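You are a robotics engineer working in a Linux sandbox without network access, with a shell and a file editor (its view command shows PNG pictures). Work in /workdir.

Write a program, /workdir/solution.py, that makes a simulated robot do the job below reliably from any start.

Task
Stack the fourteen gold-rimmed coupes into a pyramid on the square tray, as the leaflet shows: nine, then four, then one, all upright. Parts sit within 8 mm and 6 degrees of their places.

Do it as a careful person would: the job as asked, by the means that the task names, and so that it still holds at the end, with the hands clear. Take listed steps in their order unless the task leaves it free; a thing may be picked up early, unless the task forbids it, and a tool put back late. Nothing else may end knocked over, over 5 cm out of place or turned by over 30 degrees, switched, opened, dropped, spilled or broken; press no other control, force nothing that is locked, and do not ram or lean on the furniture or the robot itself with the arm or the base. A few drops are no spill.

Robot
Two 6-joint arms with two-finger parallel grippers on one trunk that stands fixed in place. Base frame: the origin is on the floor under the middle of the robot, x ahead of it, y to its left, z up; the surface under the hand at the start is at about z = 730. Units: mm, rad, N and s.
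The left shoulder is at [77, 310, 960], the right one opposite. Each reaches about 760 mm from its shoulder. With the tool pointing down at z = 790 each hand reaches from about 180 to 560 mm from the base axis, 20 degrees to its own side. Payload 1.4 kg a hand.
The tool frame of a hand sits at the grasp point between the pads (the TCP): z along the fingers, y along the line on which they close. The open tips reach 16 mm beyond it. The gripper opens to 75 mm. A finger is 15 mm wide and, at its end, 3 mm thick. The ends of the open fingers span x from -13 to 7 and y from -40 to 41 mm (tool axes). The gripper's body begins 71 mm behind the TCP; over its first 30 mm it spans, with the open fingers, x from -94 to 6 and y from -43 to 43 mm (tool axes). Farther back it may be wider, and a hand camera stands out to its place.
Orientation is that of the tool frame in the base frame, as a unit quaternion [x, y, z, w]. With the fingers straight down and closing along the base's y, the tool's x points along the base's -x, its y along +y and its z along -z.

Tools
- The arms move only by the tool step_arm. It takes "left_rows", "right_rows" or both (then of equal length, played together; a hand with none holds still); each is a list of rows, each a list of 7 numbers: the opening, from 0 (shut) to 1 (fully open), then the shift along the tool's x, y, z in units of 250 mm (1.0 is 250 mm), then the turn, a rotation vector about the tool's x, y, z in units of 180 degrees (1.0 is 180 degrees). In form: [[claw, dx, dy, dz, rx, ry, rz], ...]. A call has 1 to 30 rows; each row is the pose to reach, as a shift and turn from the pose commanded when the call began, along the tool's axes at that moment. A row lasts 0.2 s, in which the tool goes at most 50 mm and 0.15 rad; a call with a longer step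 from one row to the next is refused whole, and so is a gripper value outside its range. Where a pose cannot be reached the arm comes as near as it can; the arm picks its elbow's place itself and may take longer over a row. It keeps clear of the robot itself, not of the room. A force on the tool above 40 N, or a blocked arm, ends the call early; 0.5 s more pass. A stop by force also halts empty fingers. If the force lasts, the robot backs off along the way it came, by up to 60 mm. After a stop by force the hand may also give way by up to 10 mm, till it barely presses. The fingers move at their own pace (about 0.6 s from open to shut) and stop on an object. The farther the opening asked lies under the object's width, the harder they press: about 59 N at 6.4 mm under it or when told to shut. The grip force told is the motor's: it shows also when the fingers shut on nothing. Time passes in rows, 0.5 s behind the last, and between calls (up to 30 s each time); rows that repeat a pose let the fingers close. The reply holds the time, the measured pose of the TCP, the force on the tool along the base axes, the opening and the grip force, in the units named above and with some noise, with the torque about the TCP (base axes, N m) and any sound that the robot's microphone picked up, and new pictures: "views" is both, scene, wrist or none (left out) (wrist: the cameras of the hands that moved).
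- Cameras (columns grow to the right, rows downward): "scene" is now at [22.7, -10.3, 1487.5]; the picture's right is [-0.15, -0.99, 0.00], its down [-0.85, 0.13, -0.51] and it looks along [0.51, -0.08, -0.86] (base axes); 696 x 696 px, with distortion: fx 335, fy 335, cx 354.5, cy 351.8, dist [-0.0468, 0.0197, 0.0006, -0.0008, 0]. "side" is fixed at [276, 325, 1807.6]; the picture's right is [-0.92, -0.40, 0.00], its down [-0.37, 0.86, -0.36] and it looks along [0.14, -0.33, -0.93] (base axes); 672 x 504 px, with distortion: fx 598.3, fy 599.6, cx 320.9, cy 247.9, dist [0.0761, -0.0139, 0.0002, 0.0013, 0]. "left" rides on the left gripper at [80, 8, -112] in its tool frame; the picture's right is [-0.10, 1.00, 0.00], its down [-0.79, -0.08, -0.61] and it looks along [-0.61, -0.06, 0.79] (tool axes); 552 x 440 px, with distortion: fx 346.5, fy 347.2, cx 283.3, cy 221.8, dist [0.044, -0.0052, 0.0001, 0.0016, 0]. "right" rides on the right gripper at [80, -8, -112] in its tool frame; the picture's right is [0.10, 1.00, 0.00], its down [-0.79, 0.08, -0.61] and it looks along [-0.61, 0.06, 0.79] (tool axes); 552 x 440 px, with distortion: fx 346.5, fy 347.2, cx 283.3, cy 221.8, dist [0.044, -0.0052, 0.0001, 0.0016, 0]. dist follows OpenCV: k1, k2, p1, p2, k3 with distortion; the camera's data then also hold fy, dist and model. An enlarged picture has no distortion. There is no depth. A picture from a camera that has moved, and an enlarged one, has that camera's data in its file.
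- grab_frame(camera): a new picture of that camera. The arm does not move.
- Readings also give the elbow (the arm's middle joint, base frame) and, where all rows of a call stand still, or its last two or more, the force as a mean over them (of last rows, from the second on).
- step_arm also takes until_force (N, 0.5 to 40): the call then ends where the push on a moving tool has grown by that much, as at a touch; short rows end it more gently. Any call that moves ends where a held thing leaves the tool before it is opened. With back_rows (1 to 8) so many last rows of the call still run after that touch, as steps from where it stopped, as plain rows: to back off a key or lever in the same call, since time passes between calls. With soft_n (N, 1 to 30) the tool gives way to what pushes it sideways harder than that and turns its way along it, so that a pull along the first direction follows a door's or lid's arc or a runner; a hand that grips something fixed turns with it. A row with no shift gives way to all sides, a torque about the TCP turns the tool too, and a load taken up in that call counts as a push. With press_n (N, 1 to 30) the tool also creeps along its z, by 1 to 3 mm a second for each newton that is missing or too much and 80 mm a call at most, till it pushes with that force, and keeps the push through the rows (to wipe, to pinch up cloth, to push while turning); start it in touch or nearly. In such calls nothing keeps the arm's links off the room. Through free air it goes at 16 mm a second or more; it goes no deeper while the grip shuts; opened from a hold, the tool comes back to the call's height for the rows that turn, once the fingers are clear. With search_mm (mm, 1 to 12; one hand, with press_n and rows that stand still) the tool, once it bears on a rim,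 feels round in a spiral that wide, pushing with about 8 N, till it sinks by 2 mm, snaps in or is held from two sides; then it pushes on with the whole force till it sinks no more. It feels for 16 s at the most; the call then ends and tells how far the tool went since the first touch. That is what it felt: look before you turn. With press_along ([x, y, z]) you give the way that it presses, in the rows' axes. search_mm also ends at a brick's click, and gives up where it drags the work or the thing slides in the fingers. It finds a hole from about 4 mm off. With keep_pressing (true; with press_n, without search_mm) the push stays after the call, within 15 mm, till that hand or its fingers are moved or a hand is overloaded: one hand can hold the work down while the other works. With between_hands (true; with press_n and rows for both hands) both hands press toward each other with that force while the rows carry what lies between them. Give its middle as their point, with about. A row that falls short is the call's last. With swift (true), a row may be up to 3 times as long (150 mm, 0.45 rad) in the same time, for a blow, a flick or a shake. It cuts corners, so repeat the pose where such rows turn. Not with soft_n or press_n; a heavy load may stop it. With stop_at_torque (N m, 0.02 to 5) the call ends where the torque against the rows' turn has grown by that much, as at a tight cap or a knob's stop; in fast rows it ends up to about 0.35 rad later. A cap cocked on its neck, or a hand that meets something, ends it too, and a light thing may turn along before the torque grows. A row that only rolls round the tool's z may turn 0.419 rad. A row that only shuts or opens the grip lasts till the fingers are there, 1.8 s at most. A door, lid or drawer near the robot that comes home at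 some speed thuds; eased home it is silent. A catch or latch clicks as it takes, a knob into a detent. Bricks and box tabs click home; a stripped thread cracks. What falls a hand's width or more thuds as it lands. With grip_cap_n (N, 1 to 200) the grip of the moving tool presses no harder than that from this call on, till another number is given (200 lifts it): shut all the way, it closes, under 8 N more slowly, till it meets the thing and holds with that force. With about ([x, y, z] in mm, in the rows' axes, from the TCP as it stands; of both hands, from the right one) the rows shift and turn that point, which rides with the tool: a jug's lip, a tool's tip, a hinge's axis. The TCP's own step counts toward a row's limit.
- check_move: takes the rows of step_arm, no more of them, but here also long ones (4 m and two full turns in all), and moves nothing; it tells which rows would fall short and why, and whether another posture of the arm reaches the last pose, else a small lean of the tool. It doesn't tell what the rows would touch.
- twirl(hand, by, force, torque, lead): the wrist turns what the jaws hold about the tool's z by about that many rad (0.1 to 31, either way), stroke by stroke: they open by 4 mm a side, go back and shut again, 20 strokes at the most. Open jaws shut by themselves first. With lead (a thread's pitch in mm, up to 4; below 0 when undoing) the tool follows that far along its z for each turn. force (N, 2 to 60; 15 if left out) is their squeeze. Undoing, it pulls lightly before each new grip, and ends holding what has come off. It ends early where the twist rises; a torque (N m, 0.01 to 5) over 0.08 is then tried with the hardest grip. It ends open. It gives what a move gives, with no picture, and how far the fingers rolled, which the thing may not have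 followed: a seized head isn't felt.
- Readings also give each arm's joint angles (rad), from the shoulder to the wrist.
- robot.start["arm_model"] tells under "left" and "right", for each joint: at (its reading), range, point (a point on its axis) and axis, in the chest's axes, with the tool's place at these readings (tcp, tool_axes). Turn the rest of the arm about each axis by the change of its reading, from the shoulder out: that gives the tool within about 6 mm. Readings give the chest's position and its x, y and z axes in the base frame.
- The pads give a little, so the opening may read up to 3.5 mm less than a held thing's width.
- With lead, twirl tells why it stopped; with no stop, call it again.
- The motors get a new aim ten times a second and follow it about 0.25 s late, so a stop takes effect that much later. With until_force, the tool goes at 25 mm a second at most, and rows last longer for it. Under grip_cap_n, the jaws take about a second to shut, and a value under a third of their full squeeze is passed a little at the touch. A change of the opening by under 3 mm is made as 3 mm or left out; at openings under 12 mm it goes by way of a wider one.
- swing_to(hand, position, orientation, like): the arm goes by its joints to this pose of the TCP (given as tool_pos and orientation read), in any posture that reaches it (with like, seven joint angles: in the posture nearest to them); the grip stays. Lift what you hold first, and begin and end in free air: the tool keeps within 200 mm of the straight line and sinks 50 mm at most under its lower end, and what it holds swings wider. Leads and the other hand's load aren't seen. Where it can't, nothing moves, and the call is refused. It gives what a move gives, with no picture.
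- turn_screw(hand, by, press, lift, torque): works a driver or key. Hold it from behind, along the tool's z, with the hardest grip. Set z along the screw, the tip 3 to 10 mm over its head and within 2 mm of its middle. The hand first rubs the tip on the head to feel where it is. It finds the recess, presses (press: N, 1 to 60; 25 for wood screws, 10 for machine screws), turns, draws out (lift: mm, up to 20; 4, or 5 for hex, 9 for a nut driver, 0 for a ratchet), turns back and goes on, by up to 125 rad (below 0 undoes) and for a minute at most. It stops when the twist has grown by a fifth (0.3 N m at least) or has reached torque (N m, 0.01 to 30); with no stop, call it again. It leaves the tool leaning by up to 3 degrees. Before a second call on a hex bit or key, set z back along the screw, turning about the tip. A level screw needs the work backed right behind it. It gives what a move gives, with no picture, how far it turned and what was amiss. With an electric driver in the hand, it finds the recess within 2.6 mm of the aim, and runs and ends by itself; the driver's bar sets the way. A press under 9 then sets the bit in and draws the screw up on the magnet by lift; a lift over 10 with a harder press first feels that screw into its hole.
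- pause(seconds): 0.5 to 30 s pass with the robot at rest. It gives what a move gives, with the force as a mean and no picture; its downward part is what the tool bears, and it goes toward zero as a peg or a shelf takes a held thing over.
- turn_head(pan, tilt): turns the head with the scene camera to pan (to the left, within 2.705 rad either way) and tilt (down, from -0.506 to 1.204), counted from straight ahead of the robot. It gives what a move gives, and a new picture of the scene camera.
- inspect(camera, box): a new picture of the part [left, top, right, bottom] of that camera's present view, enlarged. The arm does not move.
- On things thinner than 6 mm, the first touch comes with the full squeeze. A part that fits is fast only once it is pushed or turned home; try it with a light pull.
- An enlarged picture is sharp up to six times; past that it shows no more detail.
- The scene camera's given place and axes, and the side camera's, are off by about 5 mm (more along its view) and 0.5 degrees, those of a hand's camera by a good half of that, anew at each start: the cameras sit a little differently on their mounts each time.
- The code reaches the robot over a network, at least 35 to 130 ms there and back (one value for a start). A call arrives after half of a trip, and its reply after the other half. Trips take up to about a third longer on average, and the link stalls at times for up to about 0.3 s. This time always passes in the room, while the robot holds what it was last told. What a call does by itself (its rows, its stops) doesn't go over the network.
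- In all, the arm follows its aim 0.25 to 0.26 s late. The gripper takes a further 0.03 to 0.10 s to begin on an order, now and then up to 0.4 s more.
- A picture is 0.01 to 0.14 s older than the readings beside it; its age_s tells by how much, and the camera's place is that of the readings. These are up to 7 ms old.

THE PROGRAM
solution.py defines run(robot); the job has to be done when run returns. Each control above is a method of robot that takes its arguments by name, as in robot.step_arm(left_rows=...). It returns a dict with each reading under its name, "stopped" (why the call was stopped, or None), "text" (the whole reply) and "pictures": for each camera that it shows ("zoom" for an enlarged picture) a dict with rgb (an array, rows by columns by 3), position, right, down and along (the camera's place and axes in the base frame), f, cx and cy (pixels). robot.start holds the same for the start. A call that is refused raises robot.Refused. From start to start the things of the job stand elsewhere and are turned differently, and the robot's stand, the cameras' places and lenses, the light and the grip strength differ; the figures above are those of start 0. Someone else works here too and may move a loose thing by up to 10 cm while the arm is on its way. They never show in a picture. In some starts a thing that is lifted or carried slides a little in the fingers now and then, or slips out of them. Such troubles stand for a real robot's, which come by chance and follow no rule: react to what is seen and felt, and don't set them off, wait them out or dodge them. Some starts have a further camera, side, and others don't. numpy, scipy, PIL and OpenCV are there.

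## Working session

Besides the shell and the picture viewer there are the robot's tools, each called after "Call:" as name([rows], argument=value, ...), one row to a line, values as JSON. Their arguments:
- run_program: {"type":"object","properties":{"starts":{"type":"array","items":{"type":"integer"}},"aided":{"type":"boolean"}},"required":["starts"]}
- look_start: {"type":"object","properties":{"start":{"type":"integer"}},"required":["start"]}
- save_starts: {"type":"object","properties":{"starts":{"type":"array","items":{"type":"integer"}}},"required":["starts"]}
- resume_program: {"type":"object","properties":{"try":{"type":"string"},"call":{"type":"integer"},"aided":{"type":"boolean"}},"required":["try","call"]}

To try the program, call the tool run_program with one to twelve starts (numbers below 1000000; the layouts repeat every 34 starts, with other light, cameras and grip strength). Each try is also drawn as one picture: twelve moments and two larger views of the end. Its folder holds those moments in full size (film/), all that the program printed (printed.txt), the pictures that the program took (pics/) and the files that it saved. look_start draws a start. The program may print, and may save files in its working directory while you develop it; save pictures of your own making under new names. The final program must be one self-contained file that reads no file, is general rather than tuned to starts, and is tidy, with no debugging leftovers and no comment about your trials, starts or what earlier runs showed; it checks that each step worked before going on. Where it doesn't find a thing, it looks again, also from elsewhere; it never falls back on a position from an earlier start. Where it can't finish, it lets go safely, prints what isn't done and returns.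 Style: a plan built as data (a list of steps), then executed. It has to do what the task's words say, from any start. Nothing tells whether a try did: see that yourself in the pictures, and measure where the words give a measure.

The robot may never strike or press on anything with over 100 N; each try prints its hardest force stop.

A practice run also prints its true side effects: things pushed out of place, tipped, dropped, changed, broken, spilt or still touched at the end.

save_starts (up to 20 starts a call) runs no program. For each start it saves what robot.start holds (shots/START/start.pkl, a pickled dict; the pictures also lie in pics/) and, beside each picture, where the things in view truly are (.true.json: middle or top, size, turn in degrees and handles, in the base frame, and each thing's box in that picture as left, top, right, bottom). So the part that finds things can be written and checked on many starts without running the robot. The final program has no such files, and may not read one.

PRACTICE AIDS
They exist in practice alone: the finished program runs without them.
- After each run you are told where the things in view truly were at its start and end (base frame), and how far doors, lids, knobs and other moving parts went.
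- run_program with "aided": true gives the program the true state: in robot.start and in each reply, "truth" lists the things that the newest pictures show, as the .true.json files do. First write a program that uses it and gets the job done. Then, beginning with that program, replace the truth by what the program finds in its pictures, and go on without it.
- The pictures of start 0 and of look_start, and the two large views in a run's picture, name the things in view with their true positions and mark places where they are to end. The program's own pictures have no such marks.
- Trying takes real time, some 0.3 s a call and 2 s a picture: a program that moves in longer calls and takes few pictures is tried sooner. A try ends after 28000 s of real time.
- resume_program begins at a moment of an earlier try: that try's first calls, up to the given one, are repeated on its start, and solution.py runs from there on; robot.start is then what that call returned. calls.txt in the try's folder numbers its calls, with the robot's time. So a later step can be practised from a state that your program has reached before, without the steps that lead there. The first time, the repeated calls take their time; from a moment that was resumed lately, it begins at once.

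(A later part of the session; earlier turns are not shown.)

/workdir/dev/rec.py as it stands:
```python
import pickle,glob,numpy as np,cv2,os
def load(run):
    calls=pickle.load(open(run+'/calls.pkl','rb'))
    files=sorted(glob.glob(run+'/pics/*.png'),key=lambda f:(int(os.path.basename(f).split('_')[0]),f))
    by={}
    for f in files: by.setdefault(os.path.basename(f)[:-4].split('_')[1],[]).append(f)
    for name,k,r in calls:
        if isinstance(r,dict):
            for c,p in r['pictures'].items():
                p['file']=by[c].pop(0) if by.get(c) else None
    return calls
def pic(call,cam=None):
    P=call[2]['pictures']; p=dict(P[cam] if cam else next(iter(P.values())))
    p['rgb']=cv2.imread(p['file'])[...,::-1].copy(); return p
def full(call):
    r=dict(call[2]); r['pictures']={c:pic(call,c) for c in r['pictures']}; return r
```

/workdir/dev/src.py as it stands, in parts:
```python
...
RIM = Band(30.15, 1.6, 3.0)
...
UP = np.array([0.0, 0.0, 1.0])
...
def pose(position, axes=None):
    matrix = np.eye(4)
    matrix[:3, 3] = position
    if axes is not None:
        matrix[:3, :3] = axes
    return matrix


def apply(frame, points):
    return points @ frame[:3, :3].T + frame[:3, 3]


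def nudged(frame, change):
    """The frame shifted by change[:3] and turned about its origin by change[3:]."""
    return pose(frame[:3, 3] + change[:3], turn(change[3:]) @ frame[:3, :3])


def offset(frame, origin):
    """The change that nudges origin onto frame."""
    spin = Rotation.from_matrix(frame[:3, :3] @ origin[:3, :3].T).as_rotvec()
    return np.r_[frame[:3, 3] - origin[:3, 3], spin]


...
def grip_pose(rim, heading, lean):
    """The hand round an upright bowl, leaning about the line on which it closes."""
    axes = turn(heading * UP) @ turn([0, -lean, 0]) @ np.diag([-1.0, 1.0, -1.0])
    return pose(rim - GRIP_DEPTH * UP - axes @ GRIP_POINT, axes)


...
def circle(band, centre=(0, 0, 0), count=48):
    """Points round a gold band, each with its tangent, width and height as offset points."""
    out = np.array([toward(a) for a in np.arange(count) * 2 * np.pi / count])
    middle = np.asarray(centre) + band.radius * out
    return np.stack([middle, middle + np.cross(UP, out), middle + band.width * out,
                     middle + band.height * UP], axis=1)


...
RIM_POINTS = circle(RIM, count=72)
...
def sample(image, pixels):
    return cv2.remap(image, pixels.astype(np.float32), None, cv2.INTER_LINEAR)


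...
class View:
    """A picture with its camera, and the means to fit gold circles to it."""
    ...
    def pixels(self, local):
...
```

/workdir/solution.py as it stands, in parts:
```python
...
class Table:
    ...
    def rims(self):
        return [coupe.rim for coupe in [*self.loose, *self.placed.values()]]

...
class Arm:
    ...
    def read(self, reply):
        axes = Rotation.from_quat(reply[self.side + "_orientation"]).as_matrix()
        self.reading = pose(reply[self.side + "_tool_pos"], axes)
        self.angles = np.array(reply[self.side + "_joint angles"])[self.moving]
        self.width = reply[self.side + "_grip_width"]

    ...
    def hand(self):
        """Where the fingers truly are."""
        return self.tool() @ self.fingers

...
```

View /workdir/dev/o.png

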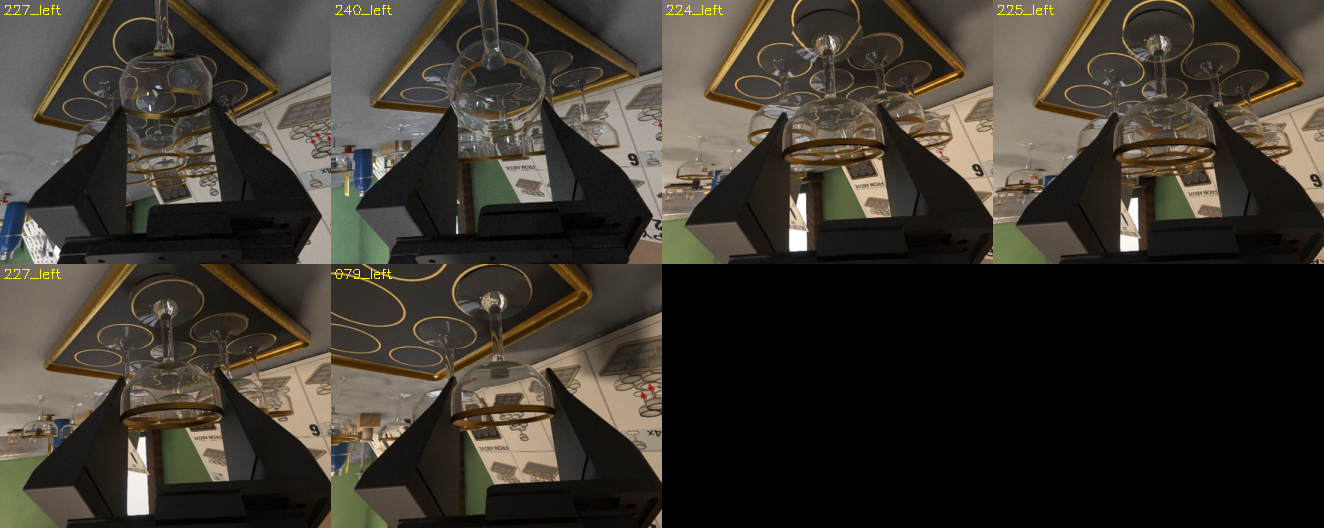

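```bash
cd /workdir && sed -n '/CHOSE second layer, back left/,$p' runs/015_start20/log.txt | grep -v "locate\|rim 1 \|survey\|view_tray\|pick\|check_move\|lower\|NOLOC" | cut -c1-260 | head -30; grep -n "left the tool" -B1 -A3 runs/015_start20/calls.txt | cut -c1-150 | head; ls runs/015_start20/film
```

```text
[361 525s] CHOSE second layer, back left left [659.53 232.37 809.52] [ 40.    -6.44 -36.17] 153.04 56.89 [[660.0, 232.0, 846.0], [548.0, 245.0, 846.0], [556.0, 85.0, 846.0], [556.0, 85.0, 931.0], [524.0, -39.0, 931.0]] 0.85
[369 546s]   width 60.2
[370 548s]    rim 16 0.79 [3.37 1.63 1.28] [-0.02  0.64  0.01]
[370 548s] SLID [-10.25  -1.19  -7.58] [-6.87  0.44 -6.3 ] [-0.02  0.64  0.01]
[370 548s]   carry [ -3.13   3.2  -11.53] 1.2 held [-6.87  0.44 -6.3 ] 59.9
[371 552s] TEXT step_arm ['stopped in row 10 (left hand): the held thing left the tool; the commanded pose is now the measured one']
[371 552s] TROUBLE deliver the left arm stopped: stopped in row 10 (left hand): the held thing left the tool; the commanded pose is now the measured one 27.5
[415 578s] TROUBLE set a coupe: second layer, back left the left arm stopped: stopped in row 10 (left hand): the held thing left the tool; the commanded pose is now the measured one
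[416 578s] CHOSE second layer, back left left [581.29 219.31 809.52] [ 40.    -8.81 -36.17] 129.47 56.89 [[581.0, 219.0, 846.0], [548.0, 225.0, 846.0], [556.0, 85.0, 846.0], [556.0, 85.0, 931.0], [524.0, -39.0, 931.0]] 0.85
[421 594s]   width 60.5
[422 596s]    rim 16 0.69 [ 1.34  1.66 -2.41] [ 0.16  0.08 -0.14]
[422 596s] SLID [-10.72  -1.06  -7.71] [ -9.37   0.59 -10.13] [ 0.16  0.08 -0.14]
[422 596s]   carry [ -6.29   3.18 -10.17] 1.37 held [ -9.37   0.59 -10.13] 60.5
[423 598s]    rim 16 0.68 [-3.87 -0.77  4.15] [-0.14 -0.36  0.1 ]
[423 598s] SLID [ -9.37   0.59 -10.13] [-13.25  -0.18  -5.98] [-0.14 -0.36  0.1 ]
[423 598s]   carry [ 1.35  0.48 -8.71] 0.91 held [-13.25  -0.18  -5.98] 60.5
[424 601s] SLID [-13.25  -0.18  -5.98] [-11.2    0.29  -8.17] [ 0.1   0.24 -0.08]
[424 601s]   carry [-3.58  4.84 -1.77] 0.87 held [-11.2    0.29  -8.17] 60.5
[425 603s]    rim 16 0.75 [-0.25  0.01  0.27] [ 0.01 -0.01 -0.01]
[425 603s]   carry [ -2.12   0.11 -10.95] 1.4 held [-11.45   0.3   -7.9 ] 60.5
[426 606s] SLID [-11.45   0.3   -7.9 ] [ -9.15   0.22 -10.36] [ 0.08  0.27 -0.06]
[426 606s]   carry [-2.46  6.67 -5.14] 0.84 held [ -9.15   0.22 -10.36] 60.5
[427 608s] NORIM
[428 610s] NORIM
[429 612s] NORIM
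[470 639s] CHOSE second layer, back right right [ 580.52 -357.58  809.52] [25.   -6.32 55.88] 31.77 14.04 [[581.0, -358.0, 846.0], [548.0, -354.0, 846.0], [529.0, -234.0, 846.0], [529.0, -234.0, 931.0], [518.0, -106.0, 931.0]] 0.85
[475 654s]   width 58.6
[476 656s] SLID [-9.52 -1.54 -7.18] [-11.36   0.12  -9.12] [ 0.12 -0.4  -0.06]
[476 656s]   carry [-2.37  3.47 -8.25] 0.76 held [-11.36   0.12  -9.12] 58.6
[477 658s]   carry [-2.79  2.15 -7.27] 1.25 held [-11.3    0.1   -9.22] 58.6
00_0s.png
01_68s.png
02_190s.png
03_384s.png
04_518s.png
05_578s.png
06_786s.png
07_858s.png
08_880s.png
09_905s.png
10_950s.png
11_959s.png
```

```bash
cd /workdir && cat > dev/replay.py <<'E'
"""replay a recorded run through its own solution.py; dump the inputs of every sight_rim call"""
import sys,pickle,os,io,contextlib; sys.path.insert(0,'/workdir/dev')
from rec import *
class Done(BaseException): pass
class Fake:
    Refused=type('Refused',(Exception,),{})
    def __init__(s,calls): s.c=calls; s.k=0; s.start=full(calls[0])
    def __getattr__(s,name):
        def f(**k):
            s.k+=1
            if s.k>=len(s.c) or s.c[s.k][0]!=name: raise Done((s.k,name))
            return full(s.c[s.k])
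        return f
def module(run):
    src=open(run+'/solution.py').read().split('# ======== development recorder')[0]
    M={'__name__':'m'}; exec(compile(src,'m','exec'),M); return M
if __name__=='__main__':
  for run in sys.argv[1:]:
    M=module(run); R=Fake(load(run)); out=[]; jobs=[]; ghosts=[]
    oi=M['Job'].__init__
    def init(s,r): oi(s,r); jobs.append(s)
    M['Job'].__init__=init
    ow=M['Job'].watch_held
    def wh(s,arm):
        before=arm.held; r=ow(s,arm)
        out.append(dict(run=run,k=R.k,pic={a:b for a,b in arm.picture.items() if a!='rgb'},camera=arm.camera,fingers=arm.fingers,before=before,after=arm.held,hand=arm.hand(),rims=s.table.rims(),width=arm.width))
        return r
    M['Job'].watch_held=wh
    oa=M['Table'].add
    def add(s,c,layer):
        n=len(s.loose); oa(s,c,layer)
        if len(s.loose)>n: ghosts.append((R.k,tuple(s.loose[-1]),M['apply'](np.linalg.inv(s.tray),s.loose[-1].rim)))
    M['Table'].add=add
    try:
        with contextlib.redirect_stdout(io.StringIO()): M['run'](R)
    except Done as e: print('diverged',e)
    pickle.dump((out,ghosts),open(run+'/held.pkl','wb')); print(run,R.k,len(R.c)-1,len(out),flush=True)
E
(python3 dev/replay.py runs/008_start{0,19,1} runs/011_start{0,1,2,3,19} > dev/a.txt 2>&1 & python3 dev/replay.py runs/015_start* > dev/b.txt 2>&1; wait); cat dev/a.txt dev/b.txt
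```

```text
runs/008_start0 323 323 97
runs/008_start19 349 349 93
runs/008_start1 470 470 105
runs/011_start0 301 301 109
runs/011_start1 304 304 114
runs/011_start2 307 307 115
runs/011_start3 320 320 121
runs/011_start19 347 347 131
runs/015_start10 335 335 98
runs/015_start11 324 324 123
runs/015_start18 533 533 106
runs/015_start20 796 796 128
runs/015_start24 328 328 125
runs/015_start4 367 367 132
runs/015_start5 321 321 116
runs/015_start7 363 363 101
```

```bash
cd /workdir && cat > dev/h1.py <<'E'
import sys,glob,pickle; sys.path.insert(0,'dev')
from src import *
np.set_printoptions(precision=2,suppress=True,linewidth=200)
H=[];G=[]
for f in sorted(glob.glob('runs/*/held.pkl')):
    h,g=pickle.load(open(f,'rb')); H+=h; G+=[(f[5:-9],*x) for x in g if len(x[1])==3]
def picture(h):
    p=dict(h['pic']); p['rgb']=cv2.imread(p['file'])[...,::-1].copy(); return p
if __name__=='__main__':
  S=np.array([g[2][2] for g in G]); print(len(S),np.percentile(S,[0,1,2,5,10,50]))
  seen=set()
  for r,k,c,t in G:
    if c[2]<0.8 or c[1]>0.06:
        key=(r,tuple((c[0]/20).round()))
        if key not in seen: seen.add(key); print(r,k,c[0].round(),t.round(),round(np.degrees(c[1]),1),round(c[2],2))
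  big=[h for h in H if norm(offset(h['after'],h['before'])[:3])>6]
  tiles=[]
  for h in big:
    print(h['run'],h['k'],h['before'][:3,3],h['after'][:3,3],np.degrees(offset(h['after'],h['before'])[3:]))
    v=View(picture(h)); im=v.rgb[...,::-1].astype(np.uint8).copy()
    for p in v.pixels(apply(inv(h['camera'])@h['fingers']@h['after'],RIM_POINTS[::2,0])): cv2.circle(im,tuple(np.rint(p).astype(int).tolist()),1,(0,255,0),-1)
    im=im[0:310,140:420].copy(); cv2.putText(im,h['run'][5:]+':'+str(h['k']),(2,12),0,0.45,(0,255,255)); tiles.append(im)
  while len(tiles)%5: tiles.append(tiles[0]*0)
  cv2.imwrite('dev/o.png',np.vstack([np.hstack(tiles[i:i+5]) for i in range(0,len(tiles),5)]))
E
python3 dev/h1.py
```

```text
1988 [0.56 0.57 0.61 0.88 0.89 0.96]
011_start2 9 [504. 300. 818.] [ 79. 332.  81.] 0.3 0.65
011_start3 11 [541. 246. 822.] [ 47. 328.  81.] 0.1 0.74
015_start10 275 [572. -55. 813.] [117.  34.  81.] 14.1 0.61
015_start10 275 [ 559. -131.  813.] [109. -44.  81.] 8.9 0.57
015_start11 7 [ 476. -199.  816.] [  59. -201.   81.] 0.3 0.75
015_start18 282 [381. -54. 919.] [-118.   16.  177.] 8.9 0.57
015_start20 284 [661. 233. 810.] [146. 316.  81.] 0.2 0.78
015_start20 469 [609. -43. 810.] [119.  37.  81.] 7.1 0.58
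015_start20 560 [514. -37. 815.] [23. 35. 86.] 8.3 0.61
015_start4 11 [574. 253. 820.] [ 73. 308.  82.] 0.1 0.72
015_start4 331 [492.  -8. 825.] [21. 39. 87.] 5.6 0.57
015_start5 11 [534. 254. 818.] [102. 316.  82.] 0.2 0.62
015_start7 302 [520. -34. 819.] [22. 25. 86.] 7.3 0.56
015_start7 313 [600. -26. 814.] [102.  24.  81.] 13.5 0.57
015_start7 324 [610. -32. 814.] [112.  18.  81.] 7.1 0.56
runs/008_start0 236 [-9.87 -0.36 -6.9 ] [ 1.19 -0.04 18.92] [-0.16 -0.55  0.09]
runs/008_start19 121 [-8.23 -0.62 -8.75] [-5.72 -0.04 -0.96] [-0.47 -0.12  0.16]
runs/011_start19 295 [-11.28  -0.32  -8.31] [ 3.9   0.12 18.04] [ 0.41 -0.95 -0.25]
runs/015_start18 78 [-9.54 -1.37 -9.82] [-7.12 -0.09 -3.64] [-0.26 -1.83  0.14]
runs/015_start18 192 [-11.36  -0.05  -9.07] [-30.27   0.58  -1.06] [ 1.49 16.14 -1.24]
runs/015_start20 189 [-13.43   0.07  -8.33] [-34.95   1.11  -2.81] [-0.01  7.62  0.08]
runs/015_start20 509 [-10.73  -0.59  -8.18] [-5.63  0.07 15.85] [ 0.18  3.07 -0.06]
runs/015_start5 212 [-8.32 -0.3  -7.23] [-3.78 -0.03  1.71] [ 0.45 -1.11 -0.2 ]
```

View /workdir/dev/o.png

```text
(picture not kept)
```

```bash
cd /workdir && cat > dev/h2.py <<'E'
from h1 import *
import sys
part=int(sys.argv[1]); rng=np.random.default_rng(part); out=[]
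def local(v,seat,guess):
    fit=v.fit(lambda x: apply(seat@guess@nudged(np.eye(4),x),RIM_POINTS),[4,4,4,.06,.06,1e-4],reach=7)
    rim=guess@nudged(np.eye(4),fit.x); eye=inv(seat@rim)[:3,3]
    near=RIM_POINTS[RIM_POINTS[:,0]@eye>0.6*RIM.radius*norm(eye[:2]),0]
    g=sample(v.gold,v.pixels(apply(seat@rim,near))[None])[0]
    return fit.hits/72,norm(fit.x[:3]),norm(fit.x[3:]),eye[2]/norm(eye),np.percentile(g,10),np.median(g)
for i,h in enumerate(H):
    if i%2!=part: continue
    v=View(picture(h)); seat=inv(h['camera'])@h['fingers']
    bad=h['before'][0,3]<-20
    if bad:
        if 'start18' in h['run']: out.append((i,2,*local(v,seat,inv(grip_pose(np.zeros(3),0,np.radians(30))))))
        continue
    slid=norm(offset(h['after'],h['before'])[:3])>6 and not (h['k']==189 and 'start20' in h['run'])
    out.append((i,2*slid,*local(v,seat,h['before'])))
    out.append((i,1,*local(v,seat,h['before']@pose(UP*rng.uniform(8,30)))))
np.save(f'dev/h2_{part}.npy',np.array(out))
E
(cd /workdir; PYTHONPATH=dev python3 dev/h2.py 0 & PYTHONPATH=dev python3 dev/h2.py 1; wait); python3 - <<'E'
import numpy as np
np.set_printoptions(precision=2,suppress=True,linewidth=200)
A=np.vstack([np.load(f'/workdir/dev/h2_{k}.npy') for k in (0,1)])
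q=[0,.5,2,10,50,90,98,99.5,100]
for name,m in (('true steep',(A[:,1]==0)&(A[:,5]>.2)),('true flat',(A[:,1]==0)&(A[:,5]<=.2)),('false small',(A[:,1]==1)&(A[:,3]<6)&(A[:,4]<.1))):
    print(name,m.sum())
    for c,n in ((2,'share'),(3,'move'),(4,'rot'),(5,'elev'),(6,'g10'),(7,'g50')): print('  ',n,np.percentile(A[m,c],q))
print(A[A[:,1]==2][:,2:])
E
```

```text
Traceback (most recent call last):
  File "/workdir/dev/h2.py", line 1, in <module>
    from h1 import *
  File "/workdir/dev/h1.py", line 2, in <module>
    from src import *
  File "/workdir/dev/src.py", line 12, in <module>
    import cv2
ModuleNotFoundError: No module named 'cv2'
Traceback (most recent call last):
  File "/workdir/dev/h2.py", line 1, in <module>
    from h1 import *
  File "/workdir/dev/h1.py", line 2, in <module>
    from src import *
  File "/workdir/dev/src.py", line 12, in <module>
    import cv2
ModuleNotFoundError: No module named 'cv2'
Traceback (most recent call last):
  File "<stdin>", line 3, in <module>
FileNotFoundError: [Errno 2] No such file or directory: '/workdir/dev/h2_0.npy'
```

```bash
cd /workdir; (python3 dev/h2.py 0 & python3 dev/h2.py 1; wait); cat > dev/h3.py <<'E'
import numpy as np
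np.set_printoptions(precision=2,suppress=True,linewidth=200)
A=np.vstack([np.load(f'/workdir/dev/h2_{k}.npy') for k in (0,1)])
q=[0,.5,2,10,50,90,98,99.5,100]
for name,m in (('true steep',(A[:,1]==0)&(A[:,5]>.2)),('true flat',(A[:,1]==0)&(A[:,5]<=.2)),('false small',(A[:,1]==1)&(A[:,3]<6)&(A[:,4]<.1))):
    print(name,m.sum())
    for c,n in ((2,'share'),(3,'move'),(4,'rot'),(5,'elev'),(6,'g10'),(7,'g50')): print('  ',n,np.percentile(A[m,c],q))
print(A[A[:,1]==2][:,2:])
E
python3 dev/h3.py
```

```text
true steep 1743
   share [0.57 0.67 0.72 0.79 0.89 0.96 0.99 1.   1.  ]
   move [0.01 0.01 0.03 0.06 0.27 1.35 2.54 3.22 4.98]
   rot [0.   0.   0.   0.   0.   0.01 0.01 0.03 0.08]
   elev [0.2  0.22 0.29 0.31 0.39 0.42 0.48 0.58 0.63]
   g10 [0.14 0.18 0.21 0.23 0.26 0.3  0.32 0.33 0.34]
   g50 [0.25 0.26 0.27 0.28 0.31 0.34 0.36 0.36 0.37]
true flat 47
   share [0.   0.   0.   0.   0.68 0.75 0.81 0.82 0.82]
   move [ 0.    0.    0.    0.    1.36  3.96  9.67 10.26 10.45]
   rot [0.   0.   0.   0.   0.   0.03 0.06 0.08 0.08]
   elev [-0.06 -0.06 -0.06 -0.04  0.12  0.15  0.15  0.15  0.15]
   g10 [0.   0.01 0.02 0.03 0.24 0.28 0.29 0.31 0.31]
   g50 [0.03 0.03 0.03 0.03 0.3  0.35 0.35 0.35 0.35]
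false small 1483
   share [0.   0.   0.   0.   0.08 0.26 0.36 0.43 0.56]
   move [0.   0.   0.   0.   1.95 3.98 5.31 5.77 5.95]
   rot [0.   0.   0.   0.   0.04 0.08 0.1  0.1  0.1 ]
   elev [-0.25 -0.18 -0.01  0.12  0.23  0.32  0.4   0.48  0.57]
   g10 [-0.03 -0.02 -0.01  0.01  0.05  0.1   0.17  0.25  0.29]
   g50 [-0.01  0.    0.01  0.04  0.09  0.21  0.29  0.31  0.34]
[[ 0.04  0.73  0.    0.35  0.03  0.04]
 [ 0.93  6.77  0.03  0.47  0.29  0.36]
 [ 0.14  3.34  0.03  0.33  0.    0.03]
 [ 0.08  3.61  0.13  0.23  0.01  0.07]
 [ 0.17  3.79  0.11  0.26  0.    0.03]
 [ 0.24  1.87  0.11  0.23  0.    0.05]
 [ 0.24  3.22  0.03  0.3   0.03  0.05]
 [ 0.03  2.8   0.03  0.4  -0.    0.  ]
 [ 0.44  4.55  0.1   0.67  0.25  0.31]
 [ 0.35  7.79  0.15  0.2   0.02  0.03]
 [ 0.08  3.3   0.05  0.31  0.01  0.04]
 [ 0.06  1.96  0.07  0.29  0.    0.04]
 [ 0.25  3.85  0.15  0.22 -0.    0.03]
 [ 0.22  1.34  0.03  0.3   0.    0.04]
 [ 0.22  3.44  0.03  0.3   0.03  0.05]
 [ 0.03  1.97  0.01  0.39  0.04  0.06]
 [ 0.1   1.8   0.06  0.32  0.05  0.06]]
```

```bash
cd /workdir; awk -F'[[ ]' '$2>=385' runs/015_start18/log.txt | grep -v "survey\|view_tray\|check_move\|NOLOCATE" | cut -c1-190 | head -42
```

```text
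[411 592s] TROUBLE set a coupe: second layer, back left the coupe is not where it was
[413 592s] RELAY second layer, back left left [692.93 206.34 823.68] [ 53.    -8.42 -24.22] 124.95 38.7 [[693.0, 206.0, 860.0], [561.0, 226.0, 860.0], [469.0, 116.0, 860.0]] 0.85
[414 601s]    locate 1 70 0.97 [-2.41 -1.65  5.99] [-0.11 -0.46 -0.  ]
[414 601s]    rim 1 0.96 [-0.27 -0.03  1.  ] [ 0.03 -0.12 -0.04]
[414 601s]   pick 52.0 [ 2.45  1.28 -6.06] [ 0.88  0.42 -0.42] [ 0.95 -0.17 -0.38]
[415 603s]    locate 1 63 0.88 [-0.53 -0.02  1.72] [-0.04  0.04 -0.  ]
[415 603s]    rim 1 0.88 [-0.    0.   -0.42] [-0.   -0.07  0.01]
[415 603s]   pick 32 [-3.34 -0.31 -3.09] [ 0.22  0.63 -0.14] [ 0.62 -0.12 -0.13]
[416 605s]    locate 1 41 0.73 [0.8  0.92 1.56] [-0.23 -0.29 -0.  ]
[416 605s]    rim 1 0.79 [ 0.59 -0.2  -1.04] [-0.04  0.16  0.05]
[416 605s]   pick 32 [-0.98 -0.66  3.65] [-0.16 -0.23  0.15] [-0.59 -0.14  0.03]
[417 607s]   pick 0 [-0.92 -1.49 -2.57] [-0.06 -0.06  0.1 ] [-0.59 -0.14  0.03]
[419 609s]   width 59.4
[420 611s] NORIM
[420 611s]   carry [ -2.57   0.57 -12.84] 1.6 held [-9.68 -1.48 -5.8 ] 58.8
[421 614s] NORIM
[421 614s]   carry [ -1.31  -1.01 -11.61] 1.7 held [-9.68 -1.48 -5.8 ] 58.8
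[422 617s] NORIM
[422 617s]   carry [-1.35  1.39 -7.65] 1.51 held [-9.68 -1.48 -5.8 ] 58.8
[423 619s] NORIM
[423 619s]   lower 16 [ 1.76  0.15 22.89] [ 0.02 -1.12  0.09] held [-9.68 -1.48 -5.8 ] lag [-0.69  1.39  0.21]
[424 621s] NORIM
[424 621s]   lower 16 [ 4.2  -0.09 22.65] [ 0.05 -1.53 -0.07] held [-9.68 -1.48 -5.8 ] lag [ 3.48 -0.58  6.78]
[425 622s] NORIM
[425 622s]   lower 16 [ 5.45  0.   22.05] [ 0.1  -1.62  0.34] held [-9.68 -1.48 -5.8 ] lag [ 8.76 -2.91 12.81]
[426 624s] NORIM
[426 624s]   lower 16 [ 6.03  0.75 21.75] [ 0.14 -1.46  0.25] held [-9.68 -1.48 -5.8 ] lag [14.81 -4.86 18.53]
[427 626s] TROUBLE deliver the left arm stopped: it fell short 58.8
[428 628s] NORIM
[428 628s]   carry [ -3.19   1.24 -12.53] 1.89 held [-9.68 -1.48 -5.8 ] 58.8
[429 630s] NORIM
[429 630s]   carry [ -6.24   0.94 -14.14] 2.64 held [-9.68 -1.48 -5.8 ] 58.8
[430 634s] NORIM
[430 634s]   carry [ -3.27   1.33 -15.82] 1.6 held [-9.68 -1.48 -5.8 ] 58.8
[431 636s] NORIM
[431 636s]   lower 16 [-0.91  1.18 19.64] [0.24 0.22 0.22] held [-9.68 -1.48 -5.8 ] lag [ -5.3    3.47 -11.05]
[432 638s] NORIM
[432 638s]   lower 4.5 [ 6.58  0.37 17.87] [ 0.1  -2.45  0.12] held [-9.68 -1.48 -5.8 ] lag [2.43 2.61 1.8 ]
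[433 640s] NORIM
[433 640s]   lower 4.5 [ 8.43  1.03 17.42] [ 0.04 -2.86  0.06] held [-9.68 -1.48 -5.8 ] lag [11.57  2.27 14.63]
[451 659s] TROUBLE set a coupe: second layer, back left the left arm stopped: it fell short
[452 659s] CHOSE second layer, back left left [380.56 -54.09 919.08] [ 40.   -47.86 -35.07] 59.29 56.89 [[381.0, -54.0, 934.0], [381.0, -54.0, 942.0], [532.0, -31.0, 942.0], [532.0, -31.0, 9
```

```bash
cd /workdir && wc -l dev/src.py && sed -n 1,420p dev/src.py
```

```text
1167 dev/src.py
"""Stack fourteen gold-rimmed coupes into a pyramid on the square tray.

The glass is nearly invisible, so all measuring is done on gold circles of known
size: the rims of the coupes and the rings printed on the tray. The head camera
maps them; a hand camera finds its own pose in that map and the pose of the coupe
between its fingers. Units are mm and rad; a pose is a 4 x 4 matrix.
"""

import itertools
from collections import Counter, namedtuple

import cv2
import numpy as np
from numpy.linalg import inv, norm
from scipy.sparse.csgraph import dijkstra
from scipy.spatial.transform import Rotation

Band = namedtuple("Band", "radius width height")
Fit = namedtuple("Fit", "x cov hits share")
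Place = namedtuple("Place", "name layer back left")
Coupe = namedtuple("Coupe", "rim tilt share")
Transfer = namedtuple("Transfer", "arm place hold start way end")
Step = namedtuple("Step", "name action check subject tries")

RIM = Band(30.15, 1.6, 3.0)
RING = Band(27.33, 2.0, 0.0)
RING_PITCH = 66.0
PLACE_PITCH = 67.5
TRAY_FLOOR = 5.0
COUPE_HEIGHT = 88.0
RIM_HEIGHT = 86.5
BOWL_RADIUS = 31.0
OPEN_WIDTH = 75.0
GRIP_FORCE = 25.0
GRIP_POINT = np.array([-7.5, 0.0, -3.0])
GRIP_DEPTH = 6.0
LEANS = np.radians([25, 30, 20, 35, 15, 10, 40])
REST_LEANS = np.radians([25, 35, 15, 45, 2, 53, 60])
FLATTEST_SIGHT = 0.12
EASY_BEND = 0.85
LEAST_BEND = 0.55
HOVER = 52.0
CARRY = 36.0
TRUNK_FRONT = 171.0
TRUNK_TOP = 868.0
SHOULDER_RADIUS = 75.0
EDGE = 0.008
UP = np.array([0.0, 0.0, 1.0])

PLACES = [
    Place("back row, middle", 0, 1, 0),
    Place("back row, left", 0, 1, 1),
    Place("back row, right", 0, 1, -1),
    Place("middle row, middle", 0, 0, 0),
    Place("middle row, left", 0, 0, 1),
    Place("middle row, right", 0, 0, -1),
    Place("front row, middle", 0, -1, 0),
    Place("front row, left", 0, -1, 1),
    Place("front row, right", 0, -1, -1),
    Place("second layer, back left", 1, 0.5, 0.5),
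    Place("second layer, back right", 1, 0.5, -0.5),
    Place("second layer, front left", 1, -0.5, 0.5),
    Place("second layer, front right", 1, -0.5, -0.5),
    Place("top", 2, 0, 0),
]

# Spots on the bare table where a coupe can be set down to be gripped anew.
RESTS = [Place("beside the tray", None, back, side * left)
         for left in (2.7, 3.9) for back in (-0.3, -1.3, 0.7) for side in (1, -1)]


def note(*a, **k):
    pass


class Trouble(Exception):
    """A step did not work out."""


# ---------------------------------------------------------------- geometry

def turn(vector):
    return cv2.Rodrigues(np.asarray(vector, float))[0]


def pose(position, axes=None):
    matrix = np.eye(4)
    matrix[:3, 3] = position
    if axes is not None:
        matrix[:3, :3] = axes
    return matrix


def apply(frame, points):
    return points @ frame[:3, :3].T + frame[:3, 3]


def nudged(frame, change):
    """The frame shifted by change[:3] and turned about its origin by change[3:]."""
    return pose(frame[:3, 3] + change[:3], turn(change[3:]) @ frame[:3, :3])


def offset(frame, origin):
    """The change that nudges origin onto frame."""
    spin = Rotation.from_matrix(frame[:3, :3] @ origin[:3, :3].T).as_rotvec()
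    return np.r_[frame[:3, 3] - origin[:3, 3], spin]


def shifted(frame, shift):
    return pose(shift) @ frame


def bearing(vector):
    return np.arctan2(vector[1], vector[0])


def toward(heading):
    return np.array([np.cos(heading), np.sin(heading), 0.0])


def tilt_of(frame):
    return np.arccos(np.clip(frame[2, 2], -1, 1))


def upright(rim, heading):
    return pose(rim, turn(heading * UP))


def grip_pose(rim, heading, lean):
    """The hand round an upright bowl, leaning about the line on which it closes."""
    axes = turn(heading * UP) @ turn([0, -lean, 0]) @ np.diag([-1.0, 1.0, -1.0])
    return pose(rim - GRIP_DEPTH * UP - axes @ GRIP_POINT, axes)


def raised(frame, rise):
    return shifted(frame, rise * UP)


def between(frames, spacing):
    """Poses spread along the straight legs from one frame to the next."""
    legs = [(start, offset(end, start)) for start, end in zip(frames, frames[1:])]
    return [nudged(start, change * part) for start, change in legs
            for part in np.linspace(0, 1, 2 + int(norm(change[:3]) / spacing))]


def circle(band, centre=(0, 0, 0), count=48):
    """Points round a gold band, each with its tangent, width and height as offset points."""
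    out = np.array([toward(a) for a in np.arange(count) * 2 * np.pi / count])
    middle = np.asarray(centre) + band.radius * out
    return np.stack([middle, middle + np.cross(UP, out), middle + band.width * out,
                     middle + band.height * UP], axis=1)


def polyline(corners, counts):
    """Pairs of close points spread along a polyline."""
    return np.array([[a + t * (b - a), a + (t + 0.01) * (b - a)]
                     for a, b, n in zip(corners, corners[1:], counts)
                     for t in (np.arange(n) + 0.5) / n])


def lattice(*axes):
    return np.stack(np.meshgrid(*axes, indexing="ij"), axis=-1).astype(float)


RING_CENTRES = lattice((-1, 0, 1), (-1, 0, 1), (0,)).reshape(-1, 3) * RING_PITCH
TRAY_RINGS = np.concatenate([circle(RING, centre) for centre in RING_CENTRES])
RIM_POINTS = circle(RIM, count=72)

# An open finger as its hand's camera sees it: outer edge, tip, sloping inner edge.
FINGER = np.array([[6, 53.7, -31], [6, 45.1, -10.5], [6, 40.3, 16], [6, 37.9, 16],
                   [-7.6, 37.9, 16], [-35.8, 37.9, -25]])
FINGER_EDGES = np.concatenate([polyline((FINGER * [1, side, 1])[::side], (10, 12, 4, 3, 14)[::side])
                               for side in (1, -1)])

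# Points on the open hand that could touch something: fingers, body and camera.
BLADE = np.array([[7, 70, -71], [7, 45, -10], [7, 40.5, 16], [-8, 40.5, 16], [-30, 45, -15],
                  [-94, 70, -71]])
HAND_POINTS = np.concatenate(
    [polyline(BLADE * [1, side, 1], (6, 13, 3, 13, 8))[:, 0] for side in (1, 0.85, -0.85, -1)]
    + [lattice((-94, -44, 6), (-58, -29, 0, 29, 58), (-71, -101)).reshape(-1, 3),
       [[x, y, z] for x, z in ((70, -100), (92, -101), (106, -121)) for y in (-22, 0, 22)]])


def clearance(hand, rims):
    """The least distance from the open hand to the coupes with these rims."""
    if len(rims) == 0:
        return np.inf
    gap = apply(hand, HAND_POINTS)[:, None] - np.array(rims)
    room = np.maximum(norm(gap[..., :2], axis=-1) - BOWL_RADIUS, gap[..., 2] - 2).min(axis=1)
    return (room - 7 * (HAND_POINTS[:, 2] < -70)).min()


# ---------------------------------------------------------------- pictures

def sample(image, pixels):
    return cv2.remap(image, pixels.astype(np.float32), None, cv2.INTER_LINEAR)


def slopes(image):
    return np.dstack([cv2.Sobel(image, -1, *order, scale=1 / 8) for order in ((1, 0), (0, 1))])


def normals(pixels):
    along = pixels[:, 1] - pixels[:, 0]
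    return np.c_[-along[:, 1], along[:, 0]] / (norm(along, axis=1, keepdims=True) + 1e-9)


class View:
    """A picture with its camera, and the means to fit gold circles to it."""

    def __init__(self, picture, correction=np.eye(4)):
        axes = np.column_stack([picture[name] for name in ("right", "down", "along")])
        self.pose = correction @ pose(picture["position"], Rotation.from_matrix(axes).as_matrix())
        self.focal = np.array([picture["f"], picture.get("fy", picture["f"])])
        self.centre = np.array([picture["cx"], picture["cy"]])
        self.dist = picture.get("dist")
        self.rgb = picture["rgb"].astype(np.float32)
        self.size = np.array(self.rgb.shape[1::-1])
        red, green, blue = cv2.split(cv2.GaussianBlur(self.rgb, (0, 0), 0.6))
        warm = (red + green) / 2
        self.gold = cv2.GaussianBlur((warm - blue) / (warm + blue + 60), (0, 0), 0.7)
        self.slope = slopes(self.gold)
        self.clear = np.pad(np.ones(np.array(self.gold.shape) - 10, np.uint8), 5)

    def local(self, points):
        return apply(inv(self.pose), points)

    def pixels(self, local):
        depth = np.maximum(local[..., 2], 1.0)
        x, y = (np.clip(local[..., k] / depth, -1.6, 1.6) for k in (0, 1))
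        if self.dist is not None:
            k1, k2, p1, p2, k3 = self.dist
            r = x * x + y * y
            x, y = (x * k + 2 * p1 * x * y + p2 * (r + 2 * x * x),
                    y * k + 2 * p2 * x * y + p1 * (r + 2 * y * y))
        return np.stack([x, y], axis=-1) * self.focal + self.centre

    def shows(self, pixels):
        return sample(self.clear, pixels[None])[0] > 0

    def hide(self, local):
        """Disregard the part of the picture that these points span."""
        cv2.fillConvexPoly(self.clear, cv2.convexHull(np.rint(self.pixels(local)).astype(np.int32)), 0)

    def thin_gold(self, size):
        shape = cv2.getStructuringElement(cv2.MORPH_ELLIPSE, (size, size))
        return cv2.morphologyEx(self.gold, cv2.MORPH_TOPHAT, shape)

    def circle_map(self, band, z, low, high, cell):
        """For each point of a level grid, how much a gold circle round it shows (0 to 1)."""
        grid = lattice(np.arange(low[0], high[0], cell), np.arange(low[1], high[1], cell), (z,))[:, :, 0]
        thin = self.thin_gold(2 * int(self.focal[0] / 300) + 5)
        flat = np.minimum(sample(thin, self.pixels(self.local(grid))) / 0.1, 1)
        n = int((band.radius + 12) / cell)
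        off = np.hypot(*np.mgrid[-n:n + 1, -n:n + 1]) * cell - band.radius
        core, sides = (np.exp(-0.5 * (d / 1.5) ** 2) for d in (off, np.abs(off) - 7))
        kernel = (core / core.sum() - sides / sides.sum()).astype(np.float32)
        return cv2.filter2D(flat, -1, kernel, borderType=cv2.BORDER_CONSTANT), grid

    def trace(self, local, reach):
        """How far across each point of a projected band the gold lies, within reach pixels."""
        spots = self.pixels(local)
        middle, normal = spots[:, 0], normals(spots)
        width = np.hypot(norm(np.einsum("nij,nj->ni", spots[:, 2:] - spots[:, :1], normal), axis=1), 2.6)
        across = np.arange(-reach - 3, reach + 3.1, 0.5)
        flanks = []
        for sign in (1, -1):
            probes = middle[:, None] + (across - sign * width[:, None] / 2)[..., None] * normal[:, None]
            flanks.append(sign * np.einsum("nkj,nj->nk", sample(self.slope, probes), normal))
        strength = np.maximum(np.minimum(*flanks) - EDGE, 0) * (np.abs(across) <= reach)
        best = across[np.argmax(strength * np.exp(-(across / reach) ** 2), axis=1)]
        edges = []
        for flank in flanks:
            edge = best
            for _ in range(4):
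                weight = np.maximum(flank, 0) ** 2 * np.exp(-((across - edge[:, None]) / 1.7) ** 2) + 1e-12
                edge = weight @ across / weight.sum(axis=1)
            edges.append(edge)
        return middle, normal, np.mean(edges, axis=0), strength.any(axis=1) & self.shows(middle)

    def fit(self, model, spread, reach=6.0, start=None):
        """Fit x so that model(x), band points in the camera's frame, lies on the gold."""
        spread = np.asarray(spread, float)
        x = np.zeros(len(spread)) if start is None else np.array(start, float)
        for radius in np.geomspace(reach, 1.5, 5):
            middle, normal, miss, found = self.trace(model(x), radius)
            effect = np.stack([np.sum((self.pixels(model(x + d / 1000)[:, 0]) - middle) * normal, axis=1)
                               for d in np.diag(spread)], axis=1) * 1000
            step = np.zeros(len(x))
            for scale in np.geomspace(radius, max(radius / 4, 0.7), 5):
                weight = found / (1 + ((miss - effect @ step) / scale) ** 2) ** 2
                info = effect.T @ (weight[:, None] * effect) + np.eye(len(x))
                step = np.linalg.solve(info, effect.T @ (weight * miss) - x / spread)
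            x = x + step * spread
        hits = int(np.sum(found & (np.abs(miss - effect @ step) < 1.0)))
        return Fit(x, inv(info) * np.outer(spread, spread), hits, hits / max(self.shows(middle).sum(), 1))

    def near_gold(self, size):
        """For each pixel, how much nearer it lies to a gold line than its surroundings do."""
        away = cv2.distanceTransform((self.thin_gold(size) < 0.06).astype(np.uint8), cv2.DIST_L2, 3)
        near = np.exp(-0.5 * (away / 2.5) ** 2)
        return near - cv2.GaussianBlur(near, (0, 0), 8)

    def likely_poses(self, guess, points, count):
        """Camera poses round a guess that lay many of the points on thin gold."""
        reach = 70
        near = np.pad(self.near_gold(11), reach)
        trials = []
        for roll, advance in itertools.product(np.radians(np.arange(-10, 11, 2)), range(-20, 21, 10)):
            camera = guess @ pose(advance * UP, turn(roll * UP))
            spots = self.pixels(apply(inv(camera), points[:, 0]))
            spots = np.rint(spots[self.shows(spots)]).astype(int)
            if len(spots) == 0:
                continue
            score = sum(near[y:y + 2 * reach + 1:2, x:x + 2 * reach + 1:2] for x, y in spots)
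            shift = 2 * np.array(np.unravel_index(score.argmax(), score.shape))[::-1] - reach
            old, new = (np.r_[(spots.mean(axis=0) + s - self.centre) / self.focal, 1] for s in (0, shift))
            swing = turn(np.cross(new, old) / norm(new) / norm(old))
            trials.append((score.max(), camera @ pose((0, 0, 0), swing)))
        return [camera for _, camera in sorted(trials, key=lambda trial: -trial[0])[:count]]


# ---------------------------------------------------------------- the table, seen from the head

class Table:
    """Where the tray and the coupes are."""

    LOW, HIGH = np.array([120.0, -660.0]), np.array([820.0, 660.0])

    def __init__(self, robot):
        self.robot = robot
        self.head = self.facing = None
        self.level = np.eye(4)
        self.tray = None
        self.loose = []
        self.placed = {}

    def zoom(self, low, high, heights):
        """An enlarged picture of a box of space."""
        corners = lattice((low[0], high[0]), (low[1], high[1]), heights).reshape(-1, 3)
        spots = np.clip(self.head.pixels(self.head.local(corners)), 0, self.head.size - 1)
        box = [*np.floor(spots.min(axis=0)), *np.ceil(spots.max(axis=0))]
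        reply = self.robot.inspect(camera="scene", box=[int(edge) for edge in box])
        return View(reply["pictures"]["zoom"], self.level)

    def find_tray(self):
        """Search the whole picture for nine rings in a square; their pose, or None."""
        view = View(self.robot.grab_frame(camera="scene")["pictures"]["scene"], self.level)
        cell, trials = 2.0, []
        for z in range(695, 776, 20):
            rings, grid = view.circle_map(RING, z, self.LOW, self.HIGH, cell)
            for yaw in np.radians(np.arange(-45, 45, 1.5)):
                steps = np.rint(RING_CENTRES @ turn(yaw * UP).T / cell).astype(int)
                score = sum(np.roll(rings, (-i, -j), axis=(0, 1)) for i, j, _ in steps)
                trials.append((score.max(), upright(grid.reshape(-1, 3)[score.argmax()], yaw)))
        guess = max(trials, key=lambda trial: trial[0])[1]
        view = self.zoom(guess[:2, 3] - 125, guess[:2, 3] + 125, guess[2:3, 3])
        fit = view.fit(lambda x: view.local(apply(nudged(guess, x), TRAY_RINGS)),
                       [20, 20, 30, 0.03, 0.03, 0.05], reach=14)
        note('tray', fit.share, fit.x)
        return nudged(guess, fit.x) if self.rings_show(fit) else None

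    def rings_show(self, fit):
        return fit.share > 0.18 + 0.04 * len(self.free_rings())

    def free_rings(self):
        return [place for place in PLACES if place.layer == 0 and place not in self.placed]

    def face(self, pan, tilt):
        if (pan, tilt) != self.facing:
            self.head = View(self.robot.turn_head(pan=pan, tilt=tilt)["pictures"]["scene"])
            self.facing = pan, tilt

    def view_tray(self):
        """Measure the tray in an enlarged picture, and give that. Its floor is taken as level."""
        for attempt in range(2):
            if attempt or self.tray is None:
                seen = self.find_tray()
                if seen is None:
                    return None
                if self.tray is None:
                    self.tray = upright(seen[:3, 3], bearing(seen[:, 0]))
                    self.level = self.tray @ inv(seen)
                self.tray = upright([*seen[:2, 3], self.tray[2, 3]], bearing(seen[:, 0]))
            view = self.zoom(self.tray[:2, 3] - 115, self.tray[:2, 3] + 115, (self.tray[2, 3], self.rim_level(1) + 30))
            fit = view.fit(lambda x: view.local(apply(nudged(self.tray, x), TRAY_RINGS)),
                           [5, 5, 1e-3, 1e-6, 1e-6, 0.03], reach=5)
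            note('view_tray', round(fit.share, 2), fit.x[:2])
            if self.rings_show(fit):
                self.tray = nudged(self.tray, fit.x)
                return view
        return None

    def rim_level(self, layer):
        """The height of a layer's rims; layer None is the bare table."""
        return self.tray[2, 3] + RIM_HEIGHT + (-TRAY_FLOOR if layer is None else layer * COUPE_HEIGHT)

    def spot(self, place, pitch=PLACE_PITCH):
        """Where the middle of the rim belongs."""
        flat = apply(self.tray, np.array([place.back, place.left, 0]) * pitch)
        return np.r_[flat[:2], self.rim_level(place.layer)]

    @staticmethod
    def coupes_in(view, z, low, high):
        """The standing coupes that a view shows with their rims at about this height."""
        score, grid = view.circle_map(RIM, z, low - 45, high + 45, 1.0)
        peaks = (score == cv2.dilate(score, np.ones((21, 21)))) & (score > 0.2)
        found = []
        for centre in grid[peaks][np.argsort(-score[peaks])[:25]]:
            guess = pose(centre)
            fit = view.fit(lambda x: view.local(apply(nudged(guess, x), RIM_POINTS)),
                           [5, 5, 5, 0.1, 0.1, 1e-4], reach=4)
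            if fit.hits > 0.55 * len(RIM_POINTS) and abs(fit.x[2]) < 15:
                found.append(Coupe(centre + fit.x[:3], norm(fit.x[3:5]), fit.hits / len(RIM_POINTS)))
        return found

    def on_level(self, coupe, z):
        """The coupe moved along its line of sight to the height at which it must stand."""
        eye = (self.level @ self.head.pose)[:3, 3]
```

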